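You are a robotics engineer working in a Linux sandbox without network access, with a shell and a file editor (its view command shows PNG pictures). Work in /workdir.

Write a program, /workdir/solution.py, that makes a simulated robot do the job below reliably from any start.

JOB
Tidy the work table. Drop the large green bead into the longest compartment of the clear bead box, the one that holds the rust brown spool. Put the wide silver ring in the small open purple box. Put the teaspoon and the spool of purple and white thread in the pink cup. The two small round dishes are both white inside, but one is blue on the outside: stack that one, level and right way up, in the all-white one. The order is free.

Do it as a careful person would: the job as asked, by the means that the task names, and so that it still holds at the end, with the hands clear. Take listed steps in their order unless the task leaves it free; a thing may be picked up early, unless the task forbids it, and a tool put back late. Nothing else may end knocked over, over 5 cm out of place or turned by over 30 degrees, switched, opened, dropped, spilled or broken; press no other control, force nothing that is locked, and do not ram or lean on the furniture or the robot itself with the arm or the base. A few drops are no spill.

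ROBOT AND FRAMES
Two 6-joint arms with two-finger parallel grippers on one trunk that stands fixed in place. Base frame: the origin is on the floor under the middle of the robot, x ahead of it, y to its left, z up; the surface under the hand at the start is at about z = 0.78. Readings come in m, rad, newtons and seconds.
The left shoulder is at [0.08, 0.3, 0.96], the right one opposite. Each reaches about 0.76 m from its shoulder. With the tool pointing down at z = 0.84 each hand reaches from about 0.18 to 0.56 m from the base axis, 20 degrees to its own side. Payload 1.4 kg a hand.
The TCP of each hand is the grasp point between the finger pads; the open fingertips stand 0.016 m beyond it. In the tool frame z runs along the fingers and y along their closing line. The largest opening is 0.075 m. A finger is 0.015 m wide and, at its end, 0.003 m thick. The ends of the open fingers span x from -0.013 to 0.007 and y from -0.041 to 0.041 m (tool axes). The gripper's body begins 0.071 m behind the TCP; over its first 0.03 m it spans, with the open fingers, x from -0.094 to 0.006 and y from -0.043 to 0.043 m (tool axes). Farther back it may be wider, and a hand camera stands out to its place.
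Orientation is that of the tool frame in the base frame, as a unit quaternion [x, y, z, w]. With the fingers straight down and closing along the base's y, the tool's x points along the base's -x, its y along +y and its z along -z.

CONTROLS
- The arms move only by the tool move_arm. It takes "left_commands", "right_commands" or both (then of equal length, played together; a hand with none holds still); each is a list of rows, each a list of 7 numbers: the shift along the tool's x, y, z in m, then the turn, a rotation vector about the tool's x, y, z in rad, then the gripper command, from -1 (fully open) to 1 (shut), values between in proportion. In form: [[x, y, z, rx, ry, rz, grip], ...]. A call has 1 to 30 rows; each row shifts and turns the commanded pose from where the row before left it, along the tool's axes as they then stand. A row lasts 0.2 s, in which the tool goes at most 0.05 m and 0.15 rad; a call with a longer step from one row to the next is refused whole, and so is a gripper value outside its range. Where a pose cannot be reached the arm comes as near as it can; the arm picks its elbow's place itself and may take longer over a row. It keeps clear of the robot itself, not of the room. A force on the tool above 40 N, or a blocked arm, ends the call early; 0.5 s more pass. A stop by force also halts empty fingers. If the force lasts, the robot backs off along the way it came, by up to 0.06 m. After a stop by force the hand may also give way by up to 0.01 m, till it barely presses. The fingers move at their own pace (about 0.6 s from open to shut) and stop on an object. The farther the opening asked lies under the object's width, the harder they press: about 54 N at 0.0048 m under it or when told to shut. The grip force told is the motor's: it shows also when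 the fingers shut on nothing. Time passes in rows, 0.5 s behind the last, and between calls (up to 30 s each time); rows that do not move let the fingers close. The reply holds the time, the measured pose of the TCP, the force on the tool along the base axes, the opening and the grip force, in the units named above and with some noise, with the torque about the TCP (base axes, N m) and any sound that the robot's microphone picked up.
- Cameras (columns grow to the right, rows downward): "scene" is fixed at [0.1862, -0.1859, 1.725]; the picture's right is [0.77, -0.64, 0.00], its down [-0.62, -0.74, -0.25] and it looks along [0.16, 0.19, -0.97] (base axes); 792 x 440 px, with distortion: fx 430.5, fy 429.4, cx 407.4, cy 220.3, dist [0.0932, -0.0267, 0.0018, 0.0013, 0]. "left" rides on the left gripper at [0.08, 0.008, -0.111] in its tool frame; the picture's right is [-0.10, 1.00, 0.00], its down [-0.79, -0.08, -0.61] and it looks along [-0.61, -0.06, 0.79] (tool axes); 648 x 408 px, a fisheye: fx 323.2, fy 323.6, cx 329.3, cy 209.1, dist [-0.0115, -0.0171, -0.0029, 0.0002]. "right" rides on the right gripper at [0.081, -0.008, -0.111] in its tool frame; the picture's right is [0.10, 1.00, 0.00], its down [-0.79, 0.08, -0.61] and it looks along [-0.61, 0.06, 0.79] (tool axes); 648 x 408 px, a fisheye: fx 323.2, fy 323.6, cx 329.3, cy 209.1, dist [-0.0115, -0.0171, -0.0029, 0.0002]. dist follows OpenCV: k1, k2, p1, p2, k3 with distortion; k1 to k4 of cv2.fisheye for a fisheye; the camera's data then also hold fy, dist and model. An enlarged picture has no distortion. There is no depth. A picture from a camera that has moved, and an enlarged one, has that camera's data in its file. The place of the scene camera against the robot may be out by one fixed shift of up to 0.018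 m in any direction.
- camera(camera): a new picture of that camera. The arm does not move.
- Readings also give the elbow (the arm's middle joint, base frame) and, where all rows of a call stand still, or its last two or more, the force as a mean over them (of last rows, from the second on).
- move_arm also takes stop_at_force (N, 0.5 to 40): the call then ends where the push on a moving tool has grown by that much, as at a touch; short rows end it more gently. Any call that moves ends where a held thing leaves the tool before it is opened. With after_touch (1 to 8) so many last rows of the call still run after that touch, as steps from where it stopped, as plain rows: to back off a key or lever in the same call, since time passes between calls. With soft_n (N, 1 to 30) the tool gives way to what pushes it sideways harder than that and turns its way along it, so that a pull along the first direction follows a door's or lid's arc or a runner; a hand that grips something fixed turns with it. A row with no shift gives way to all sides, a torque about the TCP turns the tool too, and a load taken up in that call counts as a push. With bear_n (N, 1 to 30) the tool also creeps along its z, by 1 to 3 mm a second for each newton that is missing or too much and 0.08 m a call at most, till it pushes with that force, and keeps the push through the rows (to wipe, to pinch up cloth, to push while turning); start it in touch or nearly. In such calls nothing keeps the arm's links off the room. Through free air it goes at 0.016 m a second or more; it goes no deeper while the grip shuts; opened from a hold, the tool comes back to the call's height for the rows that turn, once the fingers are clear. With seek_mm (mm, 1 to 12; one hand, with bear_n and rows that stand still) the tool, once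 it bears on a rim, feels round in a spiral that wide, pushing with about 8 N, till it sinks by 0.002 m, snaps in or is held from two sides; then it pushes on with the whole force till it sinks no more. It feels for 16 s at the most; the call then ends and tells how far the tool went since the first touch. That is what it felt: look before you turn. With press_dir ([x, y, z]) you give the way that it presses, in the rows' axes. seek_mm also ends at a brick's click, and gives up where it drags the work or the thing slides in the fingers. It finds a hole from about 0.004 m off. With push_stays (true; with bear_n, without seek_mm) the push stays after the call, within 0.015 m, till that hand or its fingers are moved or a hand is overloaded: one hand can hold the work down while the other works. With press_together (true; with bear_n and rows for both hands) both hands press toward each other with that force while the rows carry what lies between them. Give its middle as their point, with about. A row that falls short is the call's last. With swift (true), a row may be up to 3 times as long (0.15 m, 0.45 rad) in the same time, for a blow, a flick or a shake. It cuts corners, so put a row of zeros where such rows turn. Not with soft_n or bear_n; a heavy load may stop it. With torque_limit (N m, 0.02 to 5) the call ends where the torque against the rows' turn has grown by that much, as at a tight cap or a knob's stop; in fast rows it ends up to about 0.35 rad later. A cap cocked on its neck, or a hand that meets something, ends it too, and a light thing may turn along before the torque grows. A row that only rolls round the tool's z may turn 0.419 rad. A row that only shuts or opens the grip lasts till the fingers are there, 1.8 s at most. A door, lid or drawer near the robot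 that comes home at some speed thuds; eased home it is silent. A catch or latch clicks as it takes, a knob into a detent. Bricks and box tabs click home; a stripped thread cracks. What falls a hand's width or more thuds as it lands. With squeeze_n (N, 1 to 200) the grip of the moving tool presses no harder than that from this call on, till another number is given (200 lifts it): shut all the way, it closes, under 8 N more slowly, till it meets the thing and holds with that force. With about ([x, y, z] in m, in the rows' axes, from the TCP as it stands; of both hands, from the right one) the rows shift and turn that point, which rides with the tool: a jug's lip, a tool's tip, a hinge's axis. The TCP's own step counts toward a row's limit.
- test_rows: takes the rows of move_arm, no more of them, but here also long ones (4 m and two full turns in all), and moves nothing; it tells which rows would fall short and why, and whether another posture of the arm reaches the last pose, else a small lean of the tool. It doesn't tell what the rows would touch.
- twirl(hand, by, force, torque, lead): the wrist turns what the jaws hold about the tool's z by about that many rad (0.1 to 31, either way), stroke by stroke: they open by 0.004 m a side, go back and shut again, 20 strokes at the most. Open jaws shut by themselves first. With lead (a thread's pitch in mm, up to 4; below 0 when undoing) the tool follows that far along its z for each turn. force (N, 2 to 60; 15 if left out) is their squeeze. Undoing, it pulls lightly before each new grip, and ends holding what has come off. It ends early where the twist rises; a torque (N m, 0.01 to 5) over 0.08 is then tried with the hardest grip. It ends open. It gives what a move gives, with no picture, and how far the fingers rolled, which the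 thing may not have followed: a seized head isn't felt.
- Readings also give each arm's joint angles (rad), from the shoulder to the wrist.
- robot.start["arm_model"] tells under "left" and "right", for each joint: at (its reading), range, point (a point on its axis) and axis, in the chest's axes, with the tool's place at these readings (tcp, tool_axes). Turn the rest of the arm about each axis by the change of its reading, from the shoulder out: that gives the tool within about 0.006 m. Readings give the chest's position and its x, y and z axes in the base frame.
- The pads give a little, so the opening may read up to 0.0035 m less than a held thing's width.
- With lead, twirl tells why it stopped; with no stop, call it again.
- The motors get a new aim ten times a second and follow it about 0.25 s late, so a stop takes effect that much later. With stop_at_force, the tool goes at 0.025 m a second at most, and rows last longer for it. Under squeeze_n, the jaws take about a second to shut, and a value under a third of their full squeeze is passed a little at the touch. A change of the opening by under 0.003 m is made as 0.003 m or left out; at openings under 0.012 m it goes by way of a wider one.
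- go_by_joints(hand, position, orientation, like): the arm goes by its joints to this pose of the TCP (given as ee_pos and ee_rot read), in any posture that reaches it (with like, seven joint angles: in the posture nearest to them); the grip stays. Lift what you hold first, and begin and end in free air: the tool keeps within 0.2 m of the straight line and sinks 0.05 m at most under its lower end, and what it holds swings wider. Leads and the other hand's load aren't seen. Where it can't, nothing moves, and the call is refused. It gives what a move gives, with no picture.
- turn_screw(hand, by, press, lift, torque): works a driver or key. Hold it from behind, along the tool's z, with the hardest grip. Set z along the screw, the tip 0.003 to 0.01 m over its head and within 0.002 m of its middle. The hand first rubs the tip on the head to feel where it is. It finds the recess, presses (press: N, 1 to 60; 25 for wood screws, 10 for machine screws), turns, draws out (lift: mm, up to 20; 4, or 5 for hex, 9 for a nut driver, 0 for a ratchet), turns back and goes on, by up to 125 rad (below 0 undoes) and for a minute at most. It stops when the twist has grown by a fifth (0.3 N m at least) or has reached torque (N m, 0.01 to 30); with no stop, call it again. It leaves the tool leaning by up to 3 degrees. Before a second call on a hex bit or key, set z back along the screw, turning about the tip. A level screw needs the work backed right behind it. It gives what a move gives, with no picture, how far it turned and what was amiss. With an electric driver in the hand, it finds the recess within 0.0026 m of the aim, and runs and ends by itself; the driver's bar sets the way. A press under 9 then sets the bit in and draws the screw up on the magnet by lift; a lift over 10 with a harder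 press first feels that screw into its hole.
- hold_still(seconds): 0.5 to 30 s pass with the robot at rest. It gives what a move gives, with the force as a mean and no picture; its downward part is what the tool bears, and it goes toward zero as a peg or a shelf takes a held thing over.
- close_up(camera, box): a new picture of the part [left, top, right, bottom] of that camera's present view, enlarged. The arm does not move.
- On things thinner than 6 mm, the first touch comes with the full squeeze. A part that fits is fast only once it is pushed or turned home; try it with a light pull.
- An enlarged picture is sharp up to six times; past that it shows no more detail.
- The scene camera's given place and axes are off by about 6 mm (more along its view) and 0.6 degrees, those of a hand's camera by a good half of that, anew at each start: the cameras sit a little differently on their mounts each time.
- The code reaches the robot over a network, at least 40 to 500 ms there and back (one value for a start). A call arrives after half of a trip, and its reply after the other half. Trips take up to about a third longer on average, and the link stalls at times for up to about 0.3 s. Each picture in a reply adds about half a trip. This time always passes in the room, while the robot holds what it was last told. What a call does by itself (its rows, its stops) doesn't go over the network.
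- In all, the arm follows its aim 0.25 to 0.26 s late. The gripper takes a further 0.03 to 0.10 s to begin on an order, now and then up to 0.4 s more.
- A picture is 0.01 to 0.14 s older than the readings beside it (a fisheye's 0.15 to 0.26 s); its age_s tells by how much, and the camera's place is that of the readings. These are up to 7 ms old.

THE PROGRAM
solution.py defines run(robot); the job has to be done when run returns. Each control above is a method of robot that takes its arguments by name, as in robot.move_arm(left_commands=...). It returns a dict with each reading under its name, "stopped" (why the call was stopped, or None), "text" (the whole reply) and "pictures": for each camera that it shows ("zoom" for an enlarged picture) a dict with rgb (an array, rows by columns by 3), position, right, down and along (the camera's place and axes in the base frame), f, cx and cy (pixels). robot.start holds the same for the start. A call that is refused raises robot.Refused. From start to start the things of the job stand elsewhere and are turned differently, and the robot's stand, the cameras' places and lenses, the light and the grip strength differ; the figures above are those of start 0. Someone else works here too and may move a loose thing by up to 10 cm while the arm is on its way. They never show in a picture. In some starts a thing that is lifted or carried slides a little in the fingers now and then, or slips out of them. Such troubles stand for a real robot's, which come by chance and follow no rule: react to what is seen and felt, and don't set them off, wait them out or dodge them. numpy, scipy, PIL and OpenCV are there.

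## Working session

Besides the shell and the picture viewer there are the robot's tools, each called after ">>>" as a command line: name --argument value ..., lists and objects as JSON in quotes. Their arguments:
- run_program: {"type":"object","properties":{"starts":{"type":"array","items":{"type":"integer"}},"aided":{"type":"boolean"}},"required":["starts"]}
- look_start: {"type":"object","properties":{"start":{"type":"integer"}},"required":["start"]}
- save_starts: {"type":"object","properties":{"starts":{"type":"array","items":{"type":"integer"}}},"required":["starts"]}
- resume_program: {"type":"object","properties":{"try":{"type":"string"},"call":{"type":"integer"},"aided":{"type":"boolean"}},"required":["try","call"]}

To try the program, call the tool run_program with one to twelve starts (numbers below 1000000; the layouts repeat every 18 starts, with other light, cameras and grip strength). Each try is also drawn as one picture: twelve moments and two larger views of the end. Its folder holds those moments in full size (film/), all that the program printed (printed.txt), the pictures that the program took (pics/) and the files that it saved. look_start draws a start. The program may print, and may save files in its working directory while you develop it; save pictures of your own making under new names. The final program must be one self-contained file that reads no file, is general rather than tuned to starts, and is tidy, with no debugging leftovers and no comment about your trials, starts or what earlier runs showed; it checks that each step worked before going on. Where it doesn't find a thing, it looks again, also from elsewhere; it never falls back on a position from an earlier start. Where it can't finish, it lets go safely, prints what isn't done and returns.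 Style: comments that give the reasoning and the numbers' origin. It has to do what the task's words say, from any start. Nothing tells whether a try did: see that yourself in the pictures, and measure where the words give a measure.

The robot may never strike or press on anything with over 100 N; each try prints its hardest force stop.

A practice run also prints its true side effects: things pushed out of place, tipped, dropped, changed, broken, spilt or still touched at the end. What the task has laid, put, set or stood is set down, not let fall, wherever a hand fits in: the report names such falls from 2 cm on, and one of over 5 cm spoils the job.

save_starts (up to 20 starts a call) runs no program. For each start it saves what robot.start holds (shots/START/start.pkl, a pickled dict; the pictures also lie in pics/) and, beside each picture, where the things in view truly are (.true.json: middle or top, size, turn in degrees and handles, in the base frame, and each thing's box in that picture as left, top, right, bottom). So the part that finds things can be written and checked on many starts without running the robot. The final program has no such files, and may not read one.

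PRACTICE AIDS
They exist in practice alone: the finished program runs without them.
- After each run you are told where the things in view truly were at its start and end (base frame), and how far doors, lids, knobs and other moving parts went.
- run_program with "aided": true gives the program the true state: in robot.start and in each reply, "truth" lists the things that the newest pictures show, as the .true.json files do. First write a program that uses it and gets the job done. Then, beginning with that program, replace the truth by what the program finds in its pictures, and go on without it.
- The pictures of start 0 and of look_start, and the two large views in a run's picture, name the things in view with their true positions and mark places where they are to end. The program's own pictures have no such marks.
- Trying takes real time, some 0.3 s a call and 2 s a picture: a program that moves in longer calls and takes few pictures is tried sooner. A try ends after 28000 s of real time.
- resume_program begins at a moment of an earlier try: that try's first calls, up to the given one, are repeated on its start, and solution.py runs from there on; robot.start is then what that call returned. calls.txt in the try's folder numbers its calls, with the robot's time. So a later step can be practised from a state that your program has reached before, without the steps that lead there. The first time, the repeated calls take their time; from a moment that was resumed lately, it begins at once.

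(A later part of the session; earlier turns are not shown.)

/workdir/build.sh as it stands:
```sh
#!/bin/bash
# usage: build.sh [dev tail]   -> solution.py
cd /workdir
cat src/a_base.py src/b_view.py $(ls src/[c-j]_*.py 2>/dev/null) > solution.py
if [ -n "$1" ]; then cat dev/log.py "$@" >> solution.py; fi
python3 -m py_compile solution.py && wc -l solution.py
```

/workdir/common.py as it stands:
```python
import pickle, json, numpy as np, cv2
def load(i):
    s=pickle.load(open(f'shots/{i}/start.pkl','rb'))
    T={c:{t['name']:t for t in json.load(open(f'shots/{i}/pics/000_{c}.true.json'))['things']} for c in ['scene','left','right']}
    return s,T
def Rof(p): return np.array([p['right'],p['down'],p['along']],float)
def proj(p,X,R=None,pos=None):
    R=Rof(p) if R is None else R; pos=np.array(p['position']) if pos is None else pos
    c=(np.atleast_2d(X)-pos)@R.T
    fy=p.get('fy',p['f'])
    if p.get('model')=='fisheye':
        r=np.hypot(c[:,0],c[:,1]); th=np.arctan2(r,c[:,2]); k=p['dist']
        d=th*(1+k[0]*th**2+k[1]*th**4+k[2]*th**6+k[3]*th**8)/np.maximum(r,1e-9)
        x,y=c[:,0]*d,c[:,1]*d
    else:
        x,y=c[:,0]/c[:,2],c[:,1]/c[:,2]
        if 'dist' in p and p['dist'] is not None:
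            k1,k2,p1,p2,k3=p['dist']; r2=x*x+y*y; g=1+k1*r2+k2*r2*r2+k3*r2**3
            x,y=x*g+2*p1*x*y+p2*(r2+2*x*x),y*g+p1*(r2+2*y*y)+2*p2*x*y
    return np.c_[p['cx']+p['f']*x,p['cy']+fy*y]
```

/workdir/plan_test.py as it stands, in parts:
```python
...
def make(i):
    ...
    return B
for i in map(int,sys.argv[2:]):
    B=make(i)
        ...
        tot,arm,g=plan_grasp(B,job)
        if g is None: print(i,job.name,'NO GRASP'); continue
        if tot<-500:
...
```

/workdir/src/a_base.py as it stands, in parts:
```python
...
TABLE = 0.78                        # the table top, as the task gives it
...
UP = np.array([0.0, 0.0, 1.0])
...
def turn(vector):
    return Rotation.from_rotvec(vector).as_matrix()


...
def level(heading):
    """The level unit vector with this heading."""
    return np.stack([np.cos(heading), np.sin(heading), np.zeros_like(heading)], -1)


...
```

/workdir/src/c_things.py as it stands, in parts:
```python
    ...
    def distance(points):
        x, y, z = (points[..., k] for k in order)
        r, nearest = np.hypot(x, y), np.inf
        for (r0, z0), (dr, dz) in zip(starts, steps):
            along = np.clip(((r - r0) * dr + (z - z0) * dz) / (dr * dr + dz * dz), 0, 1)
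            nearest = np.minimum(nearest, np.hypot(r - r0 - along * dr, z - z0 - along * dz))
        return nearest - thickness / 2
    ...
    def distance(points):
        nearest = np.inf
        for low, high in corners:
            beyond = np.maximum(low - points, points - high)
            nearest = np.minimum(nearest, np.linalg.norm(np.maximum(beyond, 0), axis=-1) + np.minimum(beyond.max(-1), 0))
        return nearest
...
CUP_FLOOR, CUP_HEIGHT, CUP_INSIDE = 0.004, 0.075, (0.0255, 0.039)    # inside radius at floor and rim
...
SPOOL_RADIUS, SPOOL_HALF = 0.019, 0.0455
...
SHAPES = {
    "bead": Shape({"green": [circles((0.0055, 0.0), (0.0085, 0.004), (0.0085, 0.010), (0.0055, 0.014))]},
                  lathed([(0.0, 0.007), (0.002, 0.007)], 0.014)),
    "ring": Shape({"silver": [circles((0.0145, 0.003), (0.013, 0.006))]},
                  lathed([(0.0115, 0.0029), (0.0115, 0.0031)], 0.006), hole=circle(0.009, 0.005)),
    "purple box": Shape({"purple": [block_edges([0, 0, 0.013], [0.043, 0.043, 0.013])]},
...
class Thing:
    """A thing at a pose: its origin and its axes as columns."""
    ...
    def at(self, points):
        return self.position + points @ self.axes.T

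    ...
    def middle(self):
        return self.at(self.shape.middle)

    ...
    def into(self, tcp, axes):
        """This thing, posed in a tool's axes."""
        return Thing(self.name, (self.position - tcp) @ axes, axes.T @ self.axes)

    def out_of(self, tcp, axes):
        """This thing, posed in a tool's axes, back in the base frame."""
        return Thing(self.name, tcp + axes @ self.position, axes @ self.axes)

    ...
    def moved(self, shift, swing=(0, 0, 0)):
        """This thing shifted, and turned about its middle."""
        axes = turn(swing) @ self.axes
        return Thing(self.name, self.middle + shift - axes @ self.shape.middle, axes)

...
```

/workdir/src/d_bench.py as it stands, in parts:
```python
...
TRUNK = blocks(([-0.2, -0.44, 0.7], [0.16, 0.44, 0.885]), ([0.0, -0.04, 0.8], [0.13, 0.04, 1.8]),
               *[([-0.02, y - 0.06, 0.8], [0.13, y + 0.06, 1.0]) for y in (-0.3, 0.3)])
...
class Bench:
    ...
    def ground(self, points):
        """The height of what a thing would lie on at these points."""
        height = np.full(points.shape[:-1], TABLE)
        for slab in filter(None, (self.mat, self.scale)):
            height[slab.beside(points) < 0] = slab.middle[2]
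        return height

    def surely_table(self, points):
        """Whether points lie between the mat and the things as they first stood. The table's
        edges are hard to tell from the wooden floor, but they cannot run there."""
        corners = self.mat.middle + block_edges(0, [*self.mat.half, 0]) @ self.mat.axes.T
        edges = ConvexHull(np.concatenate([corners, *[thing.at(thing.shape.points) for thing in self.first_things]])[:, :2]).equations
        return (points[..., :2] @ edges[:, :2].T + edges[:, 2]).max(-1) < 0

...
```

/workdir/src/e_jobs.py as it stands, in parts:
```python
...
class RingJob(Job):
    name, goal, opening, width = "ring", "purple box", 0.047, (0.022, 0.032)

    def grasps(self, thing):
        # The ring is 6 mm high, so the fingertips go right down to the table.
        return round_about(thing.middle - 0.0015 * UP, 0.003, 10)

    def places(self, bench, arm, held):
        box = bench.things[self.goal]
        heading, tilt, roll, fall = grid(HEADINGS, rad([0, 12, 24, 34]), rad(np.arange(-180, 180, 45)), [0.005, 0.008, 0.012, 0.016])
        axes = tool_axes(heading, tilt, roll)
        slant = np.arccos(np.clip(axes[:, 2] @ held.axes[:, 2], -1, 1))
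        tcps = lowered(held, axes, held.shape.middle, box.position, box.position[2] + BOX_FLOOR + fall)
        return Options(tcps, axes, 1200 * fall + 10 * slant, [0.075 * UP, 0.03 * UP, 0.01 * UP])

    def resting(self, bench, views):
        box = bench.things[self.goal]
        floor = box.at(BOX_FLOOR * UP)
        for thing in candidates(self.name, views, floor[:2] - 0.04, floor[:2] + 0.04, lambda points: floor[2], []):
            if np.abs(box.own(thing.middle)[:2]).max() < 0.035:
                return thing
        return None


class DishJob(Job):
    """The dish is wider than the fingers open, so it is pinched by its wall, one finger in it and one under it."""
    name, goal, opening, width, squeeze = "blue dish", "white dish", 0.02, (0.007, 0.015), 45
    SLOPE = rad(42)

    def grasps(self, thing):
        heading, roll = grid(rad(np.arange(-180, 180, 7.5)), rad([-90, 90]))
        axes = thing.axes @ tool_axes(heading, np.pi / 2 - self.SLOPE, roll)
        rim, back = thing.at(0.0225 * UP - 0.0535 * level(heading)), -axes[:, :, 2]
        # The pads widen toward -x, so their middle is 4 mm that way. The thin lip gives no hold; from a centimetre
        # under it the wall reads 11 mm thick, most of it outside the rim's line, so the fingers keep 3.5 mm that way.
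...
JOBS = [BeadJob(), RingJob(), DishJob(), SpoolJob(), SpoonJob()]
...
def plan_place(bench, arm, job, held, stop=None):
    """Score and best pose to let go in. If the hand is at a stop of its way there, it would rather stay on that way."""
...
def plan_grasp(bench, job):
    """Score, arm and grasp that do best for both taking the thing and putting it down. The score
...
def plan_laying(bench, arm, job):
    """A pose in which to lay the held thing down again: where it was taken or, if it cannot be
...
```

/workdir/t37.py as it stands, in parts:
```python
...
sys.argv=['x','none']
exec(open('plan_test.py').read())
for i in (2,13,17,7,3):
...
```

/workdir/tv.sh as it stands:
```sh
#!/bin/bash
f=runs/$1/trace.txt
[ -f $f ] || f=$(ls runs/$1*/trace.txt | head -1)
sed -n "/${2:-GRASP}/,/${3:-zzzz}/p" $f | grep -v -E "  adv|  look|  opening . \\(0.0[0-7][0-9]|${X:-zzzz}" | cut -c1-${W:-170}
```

```bash
cd /workdir && cat > t48.py <<'EOF'
src=open('plan_test.py').read(); exec(src[:src.index('for i in map(int')])
rng=np.random.default_rng(int(sys.argv[1]))
def overlaps(B,th):
    P=th.at(th.shape.points)
    for n,o in B.things.items():
        if n!=th.name and (o.distance(P).min()<0.015 or th.distance(o.at(o.shape.points)).min()<0.015 or np.linalg.norm((o.middle-th.middle)[:2])<0.03): return True
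    return (B.ground(P)>TABLE).any() or TRUNK(P).min()<0.03 or not B.surely_table(th.middle[None]).all()
bad=0; n=0
for i in map(int,sys.argv[2:]):
  for trial in range(3):
    B=make(i)
    name=rng.choice(['cup','cup','spool','spoon','white dish','purple box'])
    for _ in range(50):
        th=B.things[name].moved(rng.uniform(.05,.1)*level(rng.uniform(-4,4)),rng.uniform(-4,4)*UP*(SHAPES[name].period>0))
        if not overlaps(B,th): B.things[name]=th; break
    out=[]
    for job in JOBS:
        if job.name==name or job.goal==name or (name in('cup','spool') and job.goal=='cup'):
            tot,arm,g=plan_grasp(B,job); tag=''
            if g is None: out.append(job.name+' NO GRASP'); continue
            if tot<-500:
                arm.held=B.things.pop(job.name).into(g.tcps,g.axes); arm.taken_at=(g.tcps,g.axes,arm.held); o=plan_laying(B,arm,job)
                B.things[job.name]=arm.held.out_of(o.tcps,o.axes); arm.held=None; B.laid_anew.add(job.name)
                tot,arm,g=plan_grasp(B,job); tag='RELAY'
            held=B.things[job.name].into(g.tcps,g.axes); ok=0
            for _ in range(4):
                arm.held=held.moved(rng.normal(0,.002,3)*[1,0,1],rng.normal(0,.03)*np.array([0,1,0]))
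                ok+=plan_place(B,arm,job,arm.held)[1] is not None
            arm.held=None
            out.append('%s %s %.0f %d/4'%(job.name,tag,tot,ok))
        B.things.pop(job.name)
        if job.name=='spool':
            R=turn([0,-np.pi/2,0]); B.things['spool']=Thing('spool',B.things['cup'].at(np.array([.0,0,CUP_FLOOR+SPOOL_HALF]))-R@SHAPES['spool'].middle,R)
    print(i,name,th.middle[:2].round(2),' | '.join(out),flush=True)
EOF
(timeout 560 python3 t48.py 1 0 1 2 3 4 5 6 7 8 > t48a.txt 2>&1 &) ; timeout 560 python3 t48.py 2 9 10 11 12 13 14 15 16 17 > t48b.txt 2>&1; sleep 15; cat t48a.txt t48b.txt
```

```text
0 spool [ 0.37 -0.05] spool  7 4/4 | spoon  1 4/4
0 spoon [0.27 0.11] spoon  2 4/4
0 spoon [0.38 0.12] spoon  1 4/4
1 spoon [0.37 0.1 ] spoon  2 4/4
1 purple box [0.44 0.14] ring  -2 4/4
1 cup [ 0.4  -0.12] spool  -3 4/4 | spoon  -10 4/4
2 cup [ 0.52 -0.  ] spool  -4 4/4 | spoon  -5 4/4
2 purple box [0.39 0.29] ring  -2 4/4
2 spoon [0.42 0.02] spoon  2 4/4
3 spoon [ 0.43 -0.03] spoon  -8 4/4
3 spool [ 0.39 -0.2 ] spool  7 4/4 | spoon  -10 4/4
3 cup [0.53 0.  ] spool  7 4/4 | spoon  -21 4/4
4 white dish [ 0.33 -0.21] blue dish  11 4/4
4 cup [0.44 0.01] spool  0 4/4 | spoon  1 4/4
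4 spool [ 0.29 -0.15] spool  5 4/4 | spoon  1 4/4
5 purple box [0.45 0.28] ring  -1 4/4
5 cup [ 0.42 -0.06] spool  7 4/4 | spoon  -0 4/4
5 spool [ 0.38 -0.23] spool  7 4/4 | spoon  -5 4/4
6 cup [ 0.49 -0.13] spool  -1 4/4 | spoon  2 4/4
6 cup [ 0.4  -0.11] spool  -1 4/4 | spoon  2 4/4
6 spoon [ 0.37 -0.12] spoon  2 4/4
7 white dish [ 0.46 -0.18] blue dish  11 4/4
7 white dish [ 0.44 -0.22] blue dish  11 4/4
7 cup [0.46 0.1 ] spool  -3 4/4 | spoon  -4 4/4
8 cup [ 0.46 -0.23] spool  7 4/4 | spoon  -15 4/4
8 cup [ 0.38 -0.24] spool  3 4/4 | spoon  -15 4/4
8 purple box [0.41 0.08] ring  -2 4/4
9 purple box [0.49 0.17] ring  -2 4/4
9 cup [ 0.42 -0.  ] spool  4 4/4 | spoon  2 4/4
9 spoon [0.44 0.13] spoon  -7 4/4
10 cup [ 0.47 -0.19] spool  0 4/4 | spoon  1 4/4
10 spoon [0.36 0.03] spoon  -5 4/4
10 spoon [ 0.39 -0.1 ] spoon  2 4/4
11 white dish [ 0.35 -0.29] blue dish  11 4/4
11 white dish [ 0.36 -0.3 ] blue dish  11 4/4
11 spoon [0.39 0.03] spoon  -5 4/4
12 cup [ 0.41 -0.15] spool  -15 4/4 | spoon  -2 4/4
12 spool [ 0.33 -0.1 ] spool  7 4/4 | spoon  -2 4/4
12 white dish [ 0.33 -0.33] blue dish  9 4/4
13 purple box [0.46 0.24] ring  -3 4/4
13 cup [ 0.46 -0.16] spool  0 4/4 | spoon  2 4/4
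13 cup [ 0.55 -0.15] spool  0 4/4 | spoon  2 4/4
14 spool [ 0.4  -0.15] spool  2 4/4 | spoon  2 4/4
14 spool [ 0.43 -0.13] spool  4 4/4 | spoon  2 4/4
14 white dish [ 0.42 -0.29] blue dish  11 4/4
15 purple box [0.35 0.21] ring  -2 4/4
15 purple box [0.44 0.26] ring  -2 4/4
15 spoon [0.52 0.18] spoon  -14 4/4
16 cup [ 0.38 -0.2 ] spool  -15 4/4 | spoon  -3 4/4
16 cup [ 0.41 -0.14] spool  -9 4/4 | spoon  -3 4/4
16 cup [ 0.41 -0.13] spool  -1 4/4 | spoon  -3 4/4
17 spool [ 0.52 -0.19] spool  0 4/4 | spoon  -10 4/4
17 cup [ 0.38 -0.01] spool  4 4/4 | spoon  -9 4/4
17 cup [ 0.42 -0.05] spool  4 4/4 | spoon  -9 4/4
```

```bash
cd /workdir && ./build.sh dev/full.py
```

```text
2237 solution.py
```

>>> run_program --starts '[218,128,146,164]' --aided true

```text
start 218: the program ran to its end; ended at 440 s after 265 calls; force stops 0; side effects: none; picture: runs/036_start218/film.png
truly, at the start (base frame, m): large green ceramic bead middle [0.487, 0.198, 0.787], turned 96.0 degrees; long cell of the bead box top [0.76, 0.1, 0.786], turned -90.0 degrees; wide silver ring middle [0.432, 0.172, 0.783], turned 0.0 degrees; flat bracelet box middle [0.435, 0.266, 0.793], turned 1.0 degrees; bead spoon middle [0.403, -0.077, 0.787], turned -110.0 degrees; weighing cup middle [0.569, 0.025, 0.818], turned 58.0 degrees; spool of purple and white waxed thread middle [0.521, -0.122, 0.799], turned 48.0 degrees; dish for finished pieces middle [0.758, -0.185, 0.814], turned -90.0 degrees; trinket dish middle [0.47, -0.299, 0.792], turned -92.0 degrees; bead scale tare button middle [0.654, -0.24, 0.803], slid to -0.0 (shut 0.0, open 0.002); start key of the ultrasonic cleaner middle [0.683, -0.39, 0.831], slid to -0.0 (shut 0.0, open 0.002); silver flower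 link middle [0.709, 0.199, 0.789], turned -114.0 degrees; silver flower link middle [0.711, 0.207, 0.787], turned -10.0 degrees; silver flower link middle [0.708, 0.185, 0.787], turned -48.0 degrees; silver flower link middle [0.722, 0.206, 0.788], turned -42.0 degrees; silver flower link middle [0.719, 0.195, 0.788], turned -70.0 degrees
truly, at the end (base frame, m): large green ceramic bead middle [0.77, 0.034, 0.795], turned 116.0 degrees; long cell of the bead box top [0.76, 0.1, 0.786], turned -90.0 degrees; wide silver ring middle [0.435, 0.266, 0.786], turned 179.0 degrees; flat bracelet box middle [0.435, 0.266, 0.793], turned 1.0 degrees; bead spoon middle [0.599, 0.019, 0.852], turned 163.0 degrees; weighing cup middle [0.569, 0.025, 0.818], turned 58.0 degrees; spool of purple and white waxed thread middle [0.566, 0.027, 0.829], turned 147.0 degrees; dish for finished pieces middle [0.471, -0.298, 0.803], turned -99.0 degrees; trinket dish middle [0.47, -0.299, 0.792], turned -92.0 degrees; brass bangle middle [0.48, 0.7, 0.784], turned -90.0 degrees; lid middle [0.665, -0.54, 0.874], turned -90.0 degrees; lid middle [0.665, -0.635, 0.874], turned -90.0 degrees; jar of wooden beads middle [0.665, -0.54, 0.829], turned -90.0 degrees
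truly, parts that move: bead scale tare button slides from 0 (shut) to 2 (open) mm: -0 at the start, -0 to -0 on the way, -0 at the end; start key of the ultrasonic cleaner slides from 0 (shut) to 2 (open) mm: -0 at the start, -0 to -0 on the way, -0 at the end; lid of the ultrasonic cleaner turns from 0 (shut) to 102 (open) degrees: -0 at the start, -0 to -0 on the way, -0 at the end; start key of the UV lamp slides from 0 (shut) to 2 (open) mm: -0 at the start, -0 to -0 on the way, -0 at the end
The bead is in the bead box.
The ring is in the purple box.
The blue dish is in the white dish.
The spool is in the cup.
The spoon is in the cup.
calls 265 cpu 66

start 128: the program ran to its end; ended at 489 s after 314 calls; force stops 0; side effects: none; picture: runs/036_start128/film.png
truly, at the start (base frame, m): large green ceramic bead middle [0.487, 0.198, 0.787], turned 96.0 degrees; long cell of the bead box top [0.76, 0.1, 0.786], turned -90.0 degrees; wide silver ring middle [0.432, 0.172, 0.783], turned 0.0 degrees; flat bracelet box middle [0.435, 0.266, 0.793], turned 1.0 degrees; bead spoon middle [0.403, -0.077, 0.787], turned -110.0 degrees; weighing cup middle [0.569, 0.025, 0.818], turned 58.0 degrees; spool of purple and white waxed thread middle [0.521, -0.122, 0.799], turned 48.0 degrees; dish for finished pieces middle [0.758, -0.185, 0.814], turned -90.0 degrees; trinket dish middle [0.47, -0.299, 0.792], turned -92.0 degrees; bead scale tare button middle [0.654, -0.24, 0.803], slid to -0.0 (shut 0.0, open 0.002); start key of the ultrasonic cleaner middle [0.683, -0.39, 0.831], slid to -0.0 (shut 0.0, open 0.002); silver flower link middle [0.709, 0.199, 0.789], turned -114.0 degrees; silver flower link middle [0.711, 0.207, 0.787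], turned -10.0 degrees; silver flower link middle [0.708, 0.185, 0.787], turned -48.0 degrees; silver flower link middle [0.722, 0.206, 0.788], turned -42.0 degrees; silver flower link middle [0.719, 0.195, 0.788], turned -70.0 degrees
truly, at the end (base frame, m): large green ceramic bead middle [0.765, 0.07, 0.795], turned -98.0 degrees; long cell of the bead box top [0.76, 0.1, 0.786], turned -90.0 degrees; wide silver ring middle [0.435, 0.265, 0.786], turned 179.0 degrees; flat bracelet box middle [0.435, 0.266, 0.793], turned 1.0 degrees; bead spoon middle [0.598, 0.006, 0.851], turned 151.0 degrees; weighing cup middle [0.569, 0.025, 0.818], turned 58.0 degrees; spool of purple and white waxed thread middle [0.563, 0.027, 0.829], turned -22.0 degrees; dish for finished pieces middle [0.473, -0.298, 0.803], turned -103.0 degrees; trinket dish middle [0.47, -0.299, 0.792], turned -91.0 degrees; brass bangle middle [0.48, 0.7, 0.784], turned -90.0 degrees; lid middle [0.665, -0.54, 0.874], turned -90.0 degrees; lid middle [0.665, -0.635, 0.874], turned -90.0 degrees; jar of wooden beads middle [0.665, -0.54, 0.829], turned -90.0 degrees
truly, parts that move: bead scale tare button slides from 0 (shut) to 2 (open) mm: -0 at the start, -0 to -0 on the way, -0 at the end; start key of the ultrasonic cleaner slides from 0 (shut) to 2 (open) mm: -0 at the start, -0 to -0 on the way, -0 at the end; lid of the ultrasonic cleaner turns from 0 (shut) to 102 (open) degrees: -0 at the start, -0 to -0 on the way, -0 at the end; start key of the UV lamp slides from 0 (shut) to 2 (open) mm: -0 at the start, -0 to -0 on the way, -0 at the end
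Setback with the spool: the spool is not where it was.
The bead is in the bead box.
The ring is in the purple box.
The blue dish is in the white dish.
The spool is in the cup.
The spoon is in the cup.
calls 314 cpu 74

start 146: the program ran to its end; ended at 500 s after 330 calls; force stops 0; side effects: none; picture: runs/036_start146/film.png
truly, at the start (base frame, m): large green ceramic bead middle [0.487, 0.198, 0.787], turned 96.0 degrees; long cell of the bead box top [0.76, 0.1, 0.786], turned -90.0 degrees; wide silver ring middle [0.432, 0.172, 0.783], turned 0.0 degrees; flat bracelet box middle [0.435, 0.266, 0.793], turned 1.0 degrees; bead spoon middle [0.403, -0.077, 0.787], turned -110.0 degrees; weighing cup middle [0.569, 0.025, 0.818], turned 58.0 degrees; spool of purple and white waxed thread middle [0.521, -0.122, 0.799], turned 48.0 degrees; dish for finished pieces middle [0.758, -0.185, 0.814], turned -90.0 degrees; trinket dish middle [0.47, -0.299, 0.792], turned -92.0 degrees; bead scale tare button middle [0.654, -0.24, 0.803], slid to -0.0 (shut 0.0, open 0.002); start key of the ultrasonic cleaner middle [0.683, -0.39, 0.831], slid to -0.0 (shut 0.0, open 0.002); silver flower link middle [0.709, 0.199, 0.789], turned -114.0 degrees; silver flower link middle [0.708, 0.185, 0.787], turned -48.0 degrees; silver flower link middle [0.722, 0.206, 0.788], turned -42.0 degrees; silver flower link middle [0.719, 0.195, 0.788], turned -70.0 degrees; lid middle [0.665, -0.54, 0.874], turned -90.0 degrees
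truly, at the end (base frame, m): large green ceramic bead middle [0.751, 0.074, 0.795], turned 76.0 degrees; long cell of the bead box top [0.76, 0.1, 0.786], turned -90.0 degrees; wide silver ring middle [0.436, 0.263, 0.786], turned 179.0 degrees; flat bracelet box middle [0.435, 0.266, 0.793], turned 1.0 degrees; bead spoon middle [0.56, 0.051, 0.854], turned -69.0 degrees; weighing cup middle [0.569, 0.025, 0.818], turned 58.0 degrees; spool of purple and white waxed thread middle [0.57, 0.022, 0.829], turned -73.0 degrees; dish for finished pieces middle [0.47, -0.3, 0.803], turned -100.0 degrees; trinket dish middle [0.47, -0.299, 0.792], turned -91.0 degrees; lid middle [0.665, -0.54, 0.874], turned -90.0 degrees
truly, parts that move: bead scale tare button slides from 0 (shut) to 2 (open) mm: -0 at the start, -0 to -0 on the way, -0 at the end; start key of the ultrasonic cleaner slides from 0 (shut) to 2 (open) mm: -0 at the start, -0 to -0 on the way, -0 at the end; lid of the ultrasonic cleaner turns from 0 (shut) to 102 (open) degrees: -0 at the start, -0 to -0 on the way, -0 at the end; start key of the UV lamp slides from 0 (shut) to 2 (open) mm: -0 at the start, -0 to -0 on the way, -0 at the end
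Setback with the spool: the right arm was stopped: stopped in row 9 (right hand): the held thing left the tool; the commanded pose is now the measured one.
The bead is in the bead box.
The ring is in the purple box.
The blue dish is in the white dish.
The spool is in the cup.
The spoon is in the cup.
calls 330 cpu 72

start 164: the program ran to its end; ended at 720 s after 366 calls; force stops 0; side effects: none; picture: runs/036_start164/film.png
truly, at the start (base frame, m): large green ceramic bead middle [0.487, 0.198, 0.787], turned 96.0 degrees; long cell of the bead box top [0.76, 0.1, 0.786], turned -90.0 degrees; wide silver ring middle [0.432, 0.172, 0.783], turned 0.0 degrees; flat bracelet box middle [0.435, 0.266, 0.793], turned 1.0 degrees; bead spoon middle [0.403, -0.077, 0.787], turned -110.0 degrees; weighing cup middle [0.569, 0.025, 0.818], turned 58.0 degrees; spool of purple and white waxed thread middle [0.521, -0.122, 0.799], turned 48.0 degrees; dish for finished pieces middle [0.758, -0.185, 0.814], turned -90.0 degrees; trinket dish middle [0.47, -0.299, 0.792], turned -92.0 degrees; bead scale tare button middle [0.654, -0.24, 0.803], slid to -0.0 (shut 0.0, open 0.002); start key of the ultrasonic cleaner middle [0.683, -0.39, 0.831], slid to -0.0 (shut 0.0, open 0.002); silver flower link middle [0.709, 0.199, 0.789], turned -114.0 degrees; silver flower link middle [0.708, 0.185, 0.787], turned -48.0 degrees; silver flower link middle [0.722, 0.206, 0.788], turned -42.0 degrees; silver flower link middle [0.719, 0.195, 0.788], turned -70.0 degrees; lid middle [0.665, -0.54, 0.874], turned -90.0 degrees
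truly, at the end (base frame, m): large green ceramic bead middle [0.756, 0.072, 0.795], turned 27.0 degrees; long cell of the bead box top [0.76, 0.1, 0.786], turned -90.0 degrees; wide silver ring middle [0.435, 0.265, 0.786], turned 179.0 degrees; flat bracelet box middle [0.435, 0.266, 0.793], turned 1.0 degrees; bead spoon middle [0.577, 0.002, 0.854], turned 50.0 degrees; weighing cup middle [0.569, 0.025, 0.818], turned 58.0 degrees; spool of purple and white waxed thread middle [0.567, 0.029, 0.829], turned 112.0 degrees; dish for finished pieces middle [0.468, -0.301, 0.803], turned -133.0 degrees; trinket dish middle [0.468, -0.297, 0.792], turned -90.0 degrees; lid middle [0.665, -0.54, 0.874], turned -90.0 degrees
truly, parts that move: bead scale tare button slides from 0 (shut) to 2 (open) mm: -0 at the start, -0 to -0 on the way, -0 at the end; start key of the ultrasonic cleaner slides from 0 (shut) to 2 (open) mm: -0 at the start, -0 to -0 on the way, -0 at the end; lid of the ultrasonic cleaner turns from 0 (shut) to 102 (open) degrees: -0 at the start, -0 to -0 on the way, -0 at the end; start key of the UV lamp slides from 0 (shut) to 2 (open) mm: -0 at the start, -0 to -0 on the way, -0 at the end
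Setback with the blue dish: the right arm was stopped: stopped in row 10 (right hand): the held thing left the tool; the commanded pose is now the measured one.
Setback with the blue dish: the right arm was stopped: stopped in row 10 (right hand): the held thing left the tool; the commanded pose is now the measured one.
Setback with the spool: the spool cannot be put down as it is held.
The bead is in the bead box.
The ring is in the purple box.
The blue dish is in the white dish.
The spool is in the cup.
The spoon is in the cup.
calls 366 cpu 81
```

```bash
cd /workdir && cp clean_032.py solution.py; W=170 X="DISALLOWED|follow_up" ./tv.sh 036_start164 "GRASP blue" "DONE spool"; for s in 218 128 146; do echo; W=170 X="DISALLOWED|follow_up|PLACE" ./tv.sh 036_start$s "GRASP spool" "DONE spool"; done
```

```text
133 p41 289.6 GRASP blue dish 11 right [ 0.702 -0.181  0.823] h0 t48 camz+74 cpu0
134 p41 291.0   opening r (0.02,) 0.0199 0.0 [ 0.2457 -0.5329  0.9831]
144 p43 307.6   opening r (0.0, 45) 0.0109 38.7 [ 0.7015 -0.1795  0.826 ]
145 p43 310.9 SETBACK in take the right arm was stopped: stopped in row 10 (right hand): the held thing left the tool; the commanded pose is now the measured one
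150 p43 320.5 find_again blue dish
156 p45 334.9 found True blue dish [ 0.74  -0.186  0.827] c0.54 s1.00 err(1.2 0.5 12.8)
158 p45 341.1 GRASP blue dish 11 right [ 0.689 -0.211  0.824] h22 t48 camz+73 cpu0
159 p45 342.5   opening r (0.02,) 0.0199 0.1 [ 0.2477 -0.5275  0.9792]
169 p47 360.6   opening r (0.0, 45) 0.0101 43.6 [ 0.6912 -0.2112  0.8264]
170 p47 363.7 SETBACK in take the right arm was stopped: stopped in row 10 (right hand): the held thing left the tool; the commanded pose is now the measured one
175 p47 374.1 find_again blue dish
181 p49 383.6 found True blue dish [ 0.729 -0.19   0.826] c0.53 s1.00 err(1.6 0.0 12.1)
183 p49 390.7 GRASP blue dish 11 right [ 0.671 -0.194  0.823] h1 t48 camz+72 cpu0
184 p49 392.0   opening r (0.02,) 0.0199 0.0 [ 0.2474 -0.5296  0.9776]
193 p51 408.2   opening r (0.0, 45) 0.0109 39.6 [ 0.6741 -0.1945  0.8254]
194 p51 411.1 PLACE blue dish 6 [ 0.434 -0.257  0.815] h-52 t47 camz+74 low0.794 held (-4.0 -40.4 40.2) [-0.   -0.67  0.74] [-0.   -0.74 -0.67] c0.00 open 0.0105 (4.8 1.5
197 p52 414.7 HOLD moved 8.8 turn 4.3 blue dish [ 0.476 -0.293  0.893] c0.61 s0.00 err(3.6 -0.8 12.5) tilt 5 5
197 p52 414.7 PLACE blue dish 3 [ 0.436 -0.259  0.816] h-50 t51 camz+66 low0.794 held (-3.9 -35.7 41.6) [ 0.   -0.63  0.78] [-0.05 -0.78 -0.63] c0.00 open 0.0105 (3.6 -0.
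200 p53 420.0 HOLD moved 1.4 turn 0.1 blue dish [ 0.474 -0.3    0.843] c0.78 s0.00 err(4.3 -0.1 11.5) tilt 0 0
200 p53 420.0 PLACE blue dish 5 [ 0.435 -0.258  0.817] h-50 t51 camz+66 low0.794 held (-4.7 -35.8 42.8) [ 0.   -0.63  0.78] [-0.05 -0.78 -0.62] c0.00 open 0.0105 (4.3 -0.
207 p54 430.0 RELEASE blue dish [ 0.473 -0.301  0.82 ] c0.00 s0.00 err(5.3 0.9 10.5) low0.795 tilt 2
215 p56 442.2 DONE blue dish True blue dish [ 0.471 -0.302  0.814] c0.90 s0.00 err(3.0 -0.9 11.4)
217 p56 446.8 GRASP spool -inf right [ 0.503 -0.146  0.806] h48 t27 camz+63 cpu1
230 p58 468.8   opening r (0.0, 25) 0.0378 21.8 [ 0.5037 -0.146   0.8061]
231 p58 471.7 SETBACK in put the spool cannot be put down as it is held
232 p58 473.3   prospect spool -inf right [ 0.503 -0.146  0.806] h48 t20 camz+77 cpu1
232 p58 473.3   prospect spool -3 right [ 0.503 -0.145  0.806] h78 t20 camz+132 cpu2
235 p59 478.5 HOLD moved 2.3 turn 0.8 spool [ 0.508 -0.112  0.867] c0.85 s0.96 err(2.0 0.9 0.3) 1 tilt 0 1
242 p60 488.6 RELEASE spool [ 0.509 -0.113  0.802] c0.00 s0.00 err(2.8 1.3 0.2) 1 low0.783 tilt 0
252 p62 508.9 cup fallen? False
252 p62 508.9 find_again spool
260 p64 527.2 found True spool [ 0.509 -0.113  0.799] c0.79 s1.00 err(2.1 1.0 0.0) 0
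262 p64 533.9 GRASP spool -2 right [ 0.503 -0.142  0.806] h78 t20 camz+132 cpu2
274 p66 555.5   opening r (0.0, 25) 0.0378 21.0 [ 0.5041 -0.1433  0.8046]
275 p66 558.2 PLACE spool -0 [0.573 0.027 0.863] h59 t64 camz-23 low0.787 held (25.1 0.0 15.1) [ 0.94 -0.    0.34] [ 0.34  0.   -0.94] c0.00 open 0.0378 (3.6 -2.1 -0.1) 0
282 p68 570.3 HOLD moved 1.1 turn 0.8 spool [0.572 0.027 0.925] c0.72 s0.95 err(2.8 -0.3 -1.2) -3 tilt 84 83
282 p68 570.3 PLACE spool -6 [0.569 0.021 0.862] h59 t69 camz-35 low0.787 held (25.7 0.0 15.3) [ 0.93 -0.    0.36] [ 0.36  0.   -0.93] c0.00 open 0.0378 (2.8 -0.3 -1.2) -
291 p71 582.9 HOLD moved 0.6 turn 0.6 spool [0.573 0.026 0.907] c0.69 s0.95 err(4.9 -3.5 -1.8) -11 tilt 89 89
291 p71 582.9 PLACE spool -4 [0.569 0.021 0.862] h59 t69 camz-37 low0.787 held (25.6 0.0 15.2) [ 0.94 -0.    0.35] [ 0.35 -0.   -0.94] c0.00 open 0.0378 (4.9 -3.5 -1.8) -
301 p72 600.5 RELEASE spool [0.573 0.026 0.834] c0.00 s0.00 err(5.7 -2.9 4.1) -26 low0.789 tilt 90
309 p74 615.5 DONE spool True spool [0.569 0.028 0.827] c0.00 s0.00 err(2.1 -0.8 -1.8) 66

167 p47 292.4 GRASP spool -17 right [ 0.499 -0.149  0.804] h26 t43 camz+32 cpu1
183 p49 314.1   opening r (0.0, 25) 0.0378 21.1 [ 0.5014 -0.1475  0.8056]
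191 p51 327.0 HOLD moved 2.0 turn 0.3 spool [0.564 0.024 0.92 ] c0.69 s0.94 err(1.4 -0.8 -0.5) -5 tilt 91 92
196 p53 332.3 HOLD moved 2.1 turn 0.8 spool [0.567 0.024 0.91 ] c0.68 s0.95 err(2.3 -1.0 -1.2) -8 tilt 92 94
202 p54 341.8 RELEASE spool [0.564 0.024 0.85 ] c0.00 s0.00 err(2.7 -1.0 -2.8) -9 low0.803 tilt 94
210 p56 352.1 DONE spool True spool [0.571 0.025 0.827] c0.00 s0.00 err(2.6 -0.7 -1.7) 59

172 p48 283.4 GRASP spool -12 right [ 0.499 -0.151  0.806] h48 t34 camz+47 cpu0
179 p50 292.0 SETBACK in take the spool is not where it was
188 p52 305.0 cup fallen? False
188 p52 305.0 find_again spool
196 p54 318.0 found True spool [ 0.46  -0.18   0.799] c0.84 s1.00 err(2.4 -1.4 0.0) -0
198 p54 323.2 GRASP spool -12 right [ 0.436 -0.208  0.806] h47 t34 camz+47 cpu1
211 p56 340.6   opening r (0.0, 25) 0.0378 21.4 [ 0.4368 -0.2065  0.8065]
219 p58 352.4 HOLD moved 6.7 turn 7.2 spool [0.567 0.026 0.924] c0.62 s0.94 err(1.0 1.5 2.3) -16 tilt 96 94
226 p60 359.5 HOLD moved 1.0 turn 0.4 spool [0.564 0.023 0.909] c0.63 s0.94 err(0.9 2.0 1.8) -14 tilt 96 94
233 p61 369.1 RELEASE spool [0.563 0.021 0.847] c0.00 s0.00 err(1.4 2.3 0.3) -15 low0.800 tilt 94
241 p63 378.4 DONE spool True spool [0.57  0.023 0.828] c0.00 s0.00 err(2.0 -0.9 -1.3) 11

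178 p48 298.9 GRASP spool -13 right [ 0.499 -0.151  0.806] h48 t34 camz+47 cpu0
191 p50 316.0   opening r (0.0, 25) 0.0377 22.4 [ 0.4986 -0.1506  0.8056]
192 p50 319.0 SETBACK in take the right arm was stopped: stopped in row 9 (right hand): the held thing left the tool; the commanded pose is now the measured one
203 p52 332.8 cup fallen? False
203 p52 332.8 find_again spool
211 p54 345.9 found True spool [ 0.511 -0.132  0.799] c0.86 s1.00 err(1.6 -1.2 0.0) 0
213 p54 351.5 GRASP spool -13 right [ 0.486 -0.16   0.805] h35 t35 camz+47 cpu1
225 p56 368.0   opening r (0.0, 25) 0.0377 21.6 [ 0.4872 -0.1589  0.8054]
238 p57 375.3 NO WAY left [0.554 0.163 0.992] h-80 t49 camz+18
242 p58 380.5 HOLD moved 2.3 turn 1.9 spool [0.568 0.019 0.922] c0.77 s0.94 err(1.2 -1.4 -0.8) 10 tilt 90 93
248 p60 386.5 HOLD moved 1.2 turn 0.0 spool [0.566 0.021 0.911] c0.77 s0.95 err(1.4 -0.3 1.2) 11 tilt 88 92
257 p61 398.5 RELEASE spool [0.567 0.017 0.85 ] c0.00 s0.00 err(0.7 -0.8 0.4) 11 low0.804 tilt 92
265 p63 407.3 DONE spool True spool [0.572 0.022 0.828] c0.00 s0.00 err(1.7 -0.5 -1.0) 69
```

```bash
cd /workdir && cp -r src src_bak_036 && ./build.sh && cp solution.py before_wrap.py && cp clean_032.py solution.py && awk 'length>120{c++} END{print c}' before_wrap.py; for f in src/[a-f]_*.py; do awk -v f=$(basename $f) 'length>120{print f":"FNR":"length}' $f; done | awk -F: '{c[$1]++} END{for(k in c) print k,c[k]}'; for f in src/[a-c]_*.py; do awk -v f=$(basename $f | cut -c1) 'length>120{print f FNR":"$0}' $f; done
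```

```text
2128 solution.py
55
e_jobs.py 25
f_work.py 6
d_bench.py 11
a_base.py 2
b_view.py 3
c_things.py 8
a303:        part = np.linspace(0, 1, int(max(np.linalg.norm(tcp - start) / 0.01, np.linalg.norm(swing) / 0.05)) + 2)[:, None]
a329:        """A picture, placed by the table's grain. If that is not found in it, the hand may not yet have been at rest."""
b77:        share.update(white=grey * lit, black=(grey + share["navy"]) * (1 - lit), silver=np.clip(shine, 0, 1) * (grey + share["wood"]),
b87:        change = np.min([np.hypot(np.linalg.norm(tint - old_tint, axis=2) / 0.12, above_surround(light - old_light, self.clear) / 0.2)
b244:            cv2.blur(view.sample(view.colour(colour), points), (2 * half, 2 * half)) > 0.8 for colour in ("wood", "mat"))
c37:            nearest = np.minimum(nearest, np.linalg.norm(np.maximum(beyond, 0), axis=-1) + np.minimum(beyond.max(-1), 0))
c70:HANDLE_PARTS = [np.array([[x, side * half, z + up] for x, z, half in HANDLE[k:k + 2] for side in (-1, 1) for up in (-0.001, 0.001)])
c88:    "fallen cup": Shape({"pink": [(CUP_HULL - CUP_HEIGHT / 2 * UP) @ turn([0, rad(-80), 0]) + 0.034 * UP]}, None, 2 * np.pi),
c233:            band = (cv2.dilate(mask, np.ones((13, 13), np.uint8)) - cv2.dilate(mask, np.ones((3, 3), np.uint8))) * view.clear
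c267:            score += cv2.matchTemplate(maps[colour], (mask / mask.sum() - band / band.sum()).astype(np.float32), cv2.TM_CCORR)
c282:    return sorted((thing for thing in found if thing.contrast > least and thing.seen > 0.4), key=lambda thing: -thing.contrast)
c292:        area, inside, round_about = area + place.sum(), inside + (rust * place).sum(), round_about + (rust * surround).sum()
c337:        middle, size, angle = cv2.minAreaRect(points[np.isin(labels, kept)][:, :2].astype(np.float32)) if kept else ((0, 0), (0, 0), 0)
```

```bash
cd /workdir && for f in src/[d-f]_*.py; do awk -v f=$(basename $f | cut -c1) 'length>120{print f FNR":"$0}' $f; done
```

```text
d83:        edges = ConvexHull(np.concatenate([corners, *[thing.at(thing.shape.points) for thing in self.first_things]])[:, :2]).equations
d126:        low, high = (REACH_LOW, REACH_HIGH) if round_about is None else (round_about[:2] - STRAYING, round_about[:2] + STRAYING)
d130:                guesses += [Thing(name, point, np.eye(3)) for point in self.things["white dish"].at(circle(0.03, NESTED, 6))]
d141:        for rim in sorted((fit_rim(guess, best_views(guess, views)[:2]) for guess in guesses), key=lambda rim: -rim.contrast):
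d157:        for guess in likely_places(stances("blue dish")[0], views, REACH_LOW, REACH_HIGH, lambda points: TABLE + 0.015, others, 5):
d187:                bare = np.maximum(bare, view.covered([self.scale.middle + block_edges(0, [*self.scale.half, 0]) @ self.scale.axes.T]))
d204:            # Its tare key, which no finger may touch, is 18 mm across and sits 22 mm from both edges in one of its corners.
d206:            nearest = np.min([nearest, np.maximum(above + give, self.scale.beside(points)), np.maximum(above - 0.004, off_key)], 0)
d291:            rad(np.arange(-180, 180, 20)), rad([0, 12, 25, 38, 50]), rad(np.arange(-180, 180, 30)), [-0.4, 0, 0.4], [0.22, 0.3])
d302:        score -= 10 * (np.linalg.norm(point - between[..., None] * ray[:, None] - balls, axis=-1) < radii + 0.025).any(1)
d376:            for thing in candidates(name, views, last[:2] - STRAYING, last[:2] + STRAYING, self.ground, self.besides("cup")):
e20:        return Options(self.tcps[index], self.axes[index], self.cost[index], [stop[index] for stop in self.way], self.go[index])
e130:        heading, tilt, roll, along, fall = grid(rad(np.arange(-60, 61, 15)), rad(np.arange(25, 91, 5)), rad(np.arange(-60, 61, 15)),
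e136:        return Options(tcps, axes, 300 * fall + 60 * np.abs(along - 0.06), [over, 0.35 * over], over)[np.abs(axes[:, 2, 1]) < 0.55]
e148:            for thing in candidates(self.name, [view], floor[:2] - half, floor[:2] + half, lambda points: floor[2], [], 0.12):
e164:        heading, tilt, roll, fall = grid(HEADINGS, rad([0, 12, 24, 34]), rad(np.arange(-180, 180, 45)), [0.005, 0.008, 0.012, 0.016])
e190:        return Options(rim + axes @ [0.004, 0, 0.014 - TIP] - 0.0035 * np.sign(axes[:, 2:, 1]) * axes[:, :, 1], axes, 0 * heading,
e197:        return Options(tcps, axes, np.zeros(len(axes)), [LIFT + 0.015 * UP, 0.025 * UP, 0.01 * UP], -0.04 * axes[:, :, 2])
e204:        guesses = [arm.carried().named("dish's outside").moved(out * axes[:, 2]).swung(tcp + TIP / 2 * axes[:, 2], axes @ [down, aside, 0])
e212:        return rim.contrast > RIM_SEEN and rim.axes[2, 2] > np.cos(rad(6)) and abs(rim.position[2] - under.position[2] - NESTED) < 0.006
e218:        for rim in candidates(self.name, views, old[:2] - STRAYING, old[:2] + STRAYING, lambda points: old[2] + NESTED, []):
e229:        return dish if self.stacked(dish, under) and np.linalg.norm((dish.position - under.position)[:2]) < 0.012 else None
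e241:        end, from_middle, camera, slant, aside = grid([-1, 1], [0.0, 0.025, 0.031], [-1, 1], SLANTS, rad([-20, -10, 0, 10, 20]))
e245:        return Options(tcps, axes, 10 * np.abs(aside) + 300 * np.abs(from_middle - 0.025) + 20 * np.maximum(0.3 - slant, 0))
e250:        heading, lean, aside, fall = grid(HEADINGS, rad([-6, 0, 6, 12]), rad([-8, 0, 8]), [0.003, 0.007, 0.012, 0.018, 0.026, 0.035])
e257:        return Options(tcps, axes, cost, [at_rim + 0.03 * UP, at_rim + 0.008 * UP, at_rim - 0.016 * UP, 0.015 * UP])[room > 0]
e264:        spool = slid(arm, [view, *beside[-1:]], [-0.012, 0, 0.012], rad(np.arange(-40, 41, 5)), bench.besides(self.name, self.goal))
e283:    """The spoon goes in bowl first beside the spool, and is held slantwise like it. It would tip the light cup if that were empty."""
e295:        return Options(pinch(points, axes, 0.005) + higher[:, None] * UP, axes, 25 * np.abs(aside) - 150 * along + 20 * np.maximum(0.1 - slant, 0))
e305:        tcps = lowered(held, axes, np.array([0.047, 0, 0.007]), cup.position + radius[:, None] * outward, cup.position[2] + CUP_FLOOR + fall)
e308:        cost = 400 * fall + 3 * (side < 0) + 500 * (leans + np.maximum(leans + SPOOL_RADIUS - radius + 0.06 * np.tan(side * lean), 0))
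e312:        out = (CUP_INSIDE[1] - 0.005 - ((tcps + axes @ held.at(self.POINT) - cup.position) * outward).sum(1))[:, None] * outward
e316:        way = [over + 0.05 * back, over + 0.025 * back, over, at_rim + 0.008 * UP + out, at_rim - 0.002 * UP + 0.5 * out, 0.5 * at_rim]
e322:        spoon = slid(arm, beside[-1:], [-0.014, -0.007, 0, 0.007, 0.014], rad(np.arange(-45, 46, 2.5)), bench.besides(self.name))
e327:        for heading, lean, back in zip(*grid(rad(np.arange(-180, 180, 7.5)), rad(np.arange(0, 41, 4)), [-0.018, 0.0, 0.018])):
e377:    # A real hold is a millimetre or two off the planned one, which should not rule out the place that was planned for it.
f31:            if bench.in_sight(job.name, views) and all(apart(before[name], bench.things[name]) < 0.01 for name in before):
f85:    """Add a view of the watching hand to its earlier ones. It has not moved, so bare metal shows as what has changed."""
f112:        if np.linalg.norm(place.tcps + place.way[stop] - arm.pose[0]) > 0.03 or np.linalg.norm(turn_between(arm.pose[1], place.axes)) > 0.6:
f132:        if place is not None and all(arm.advance(place.tcps + offset, place.axes, 0.04) for offset in place.way[job.looks:]):
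f190:    """Whether the job's thing rests in its goal, by the watching hand's view or else by looks from two or three sides."""
f200:    """Up to five goes at one job, given what was amiss with it before. Returns what still is, or None once it is seen to be done."""
```

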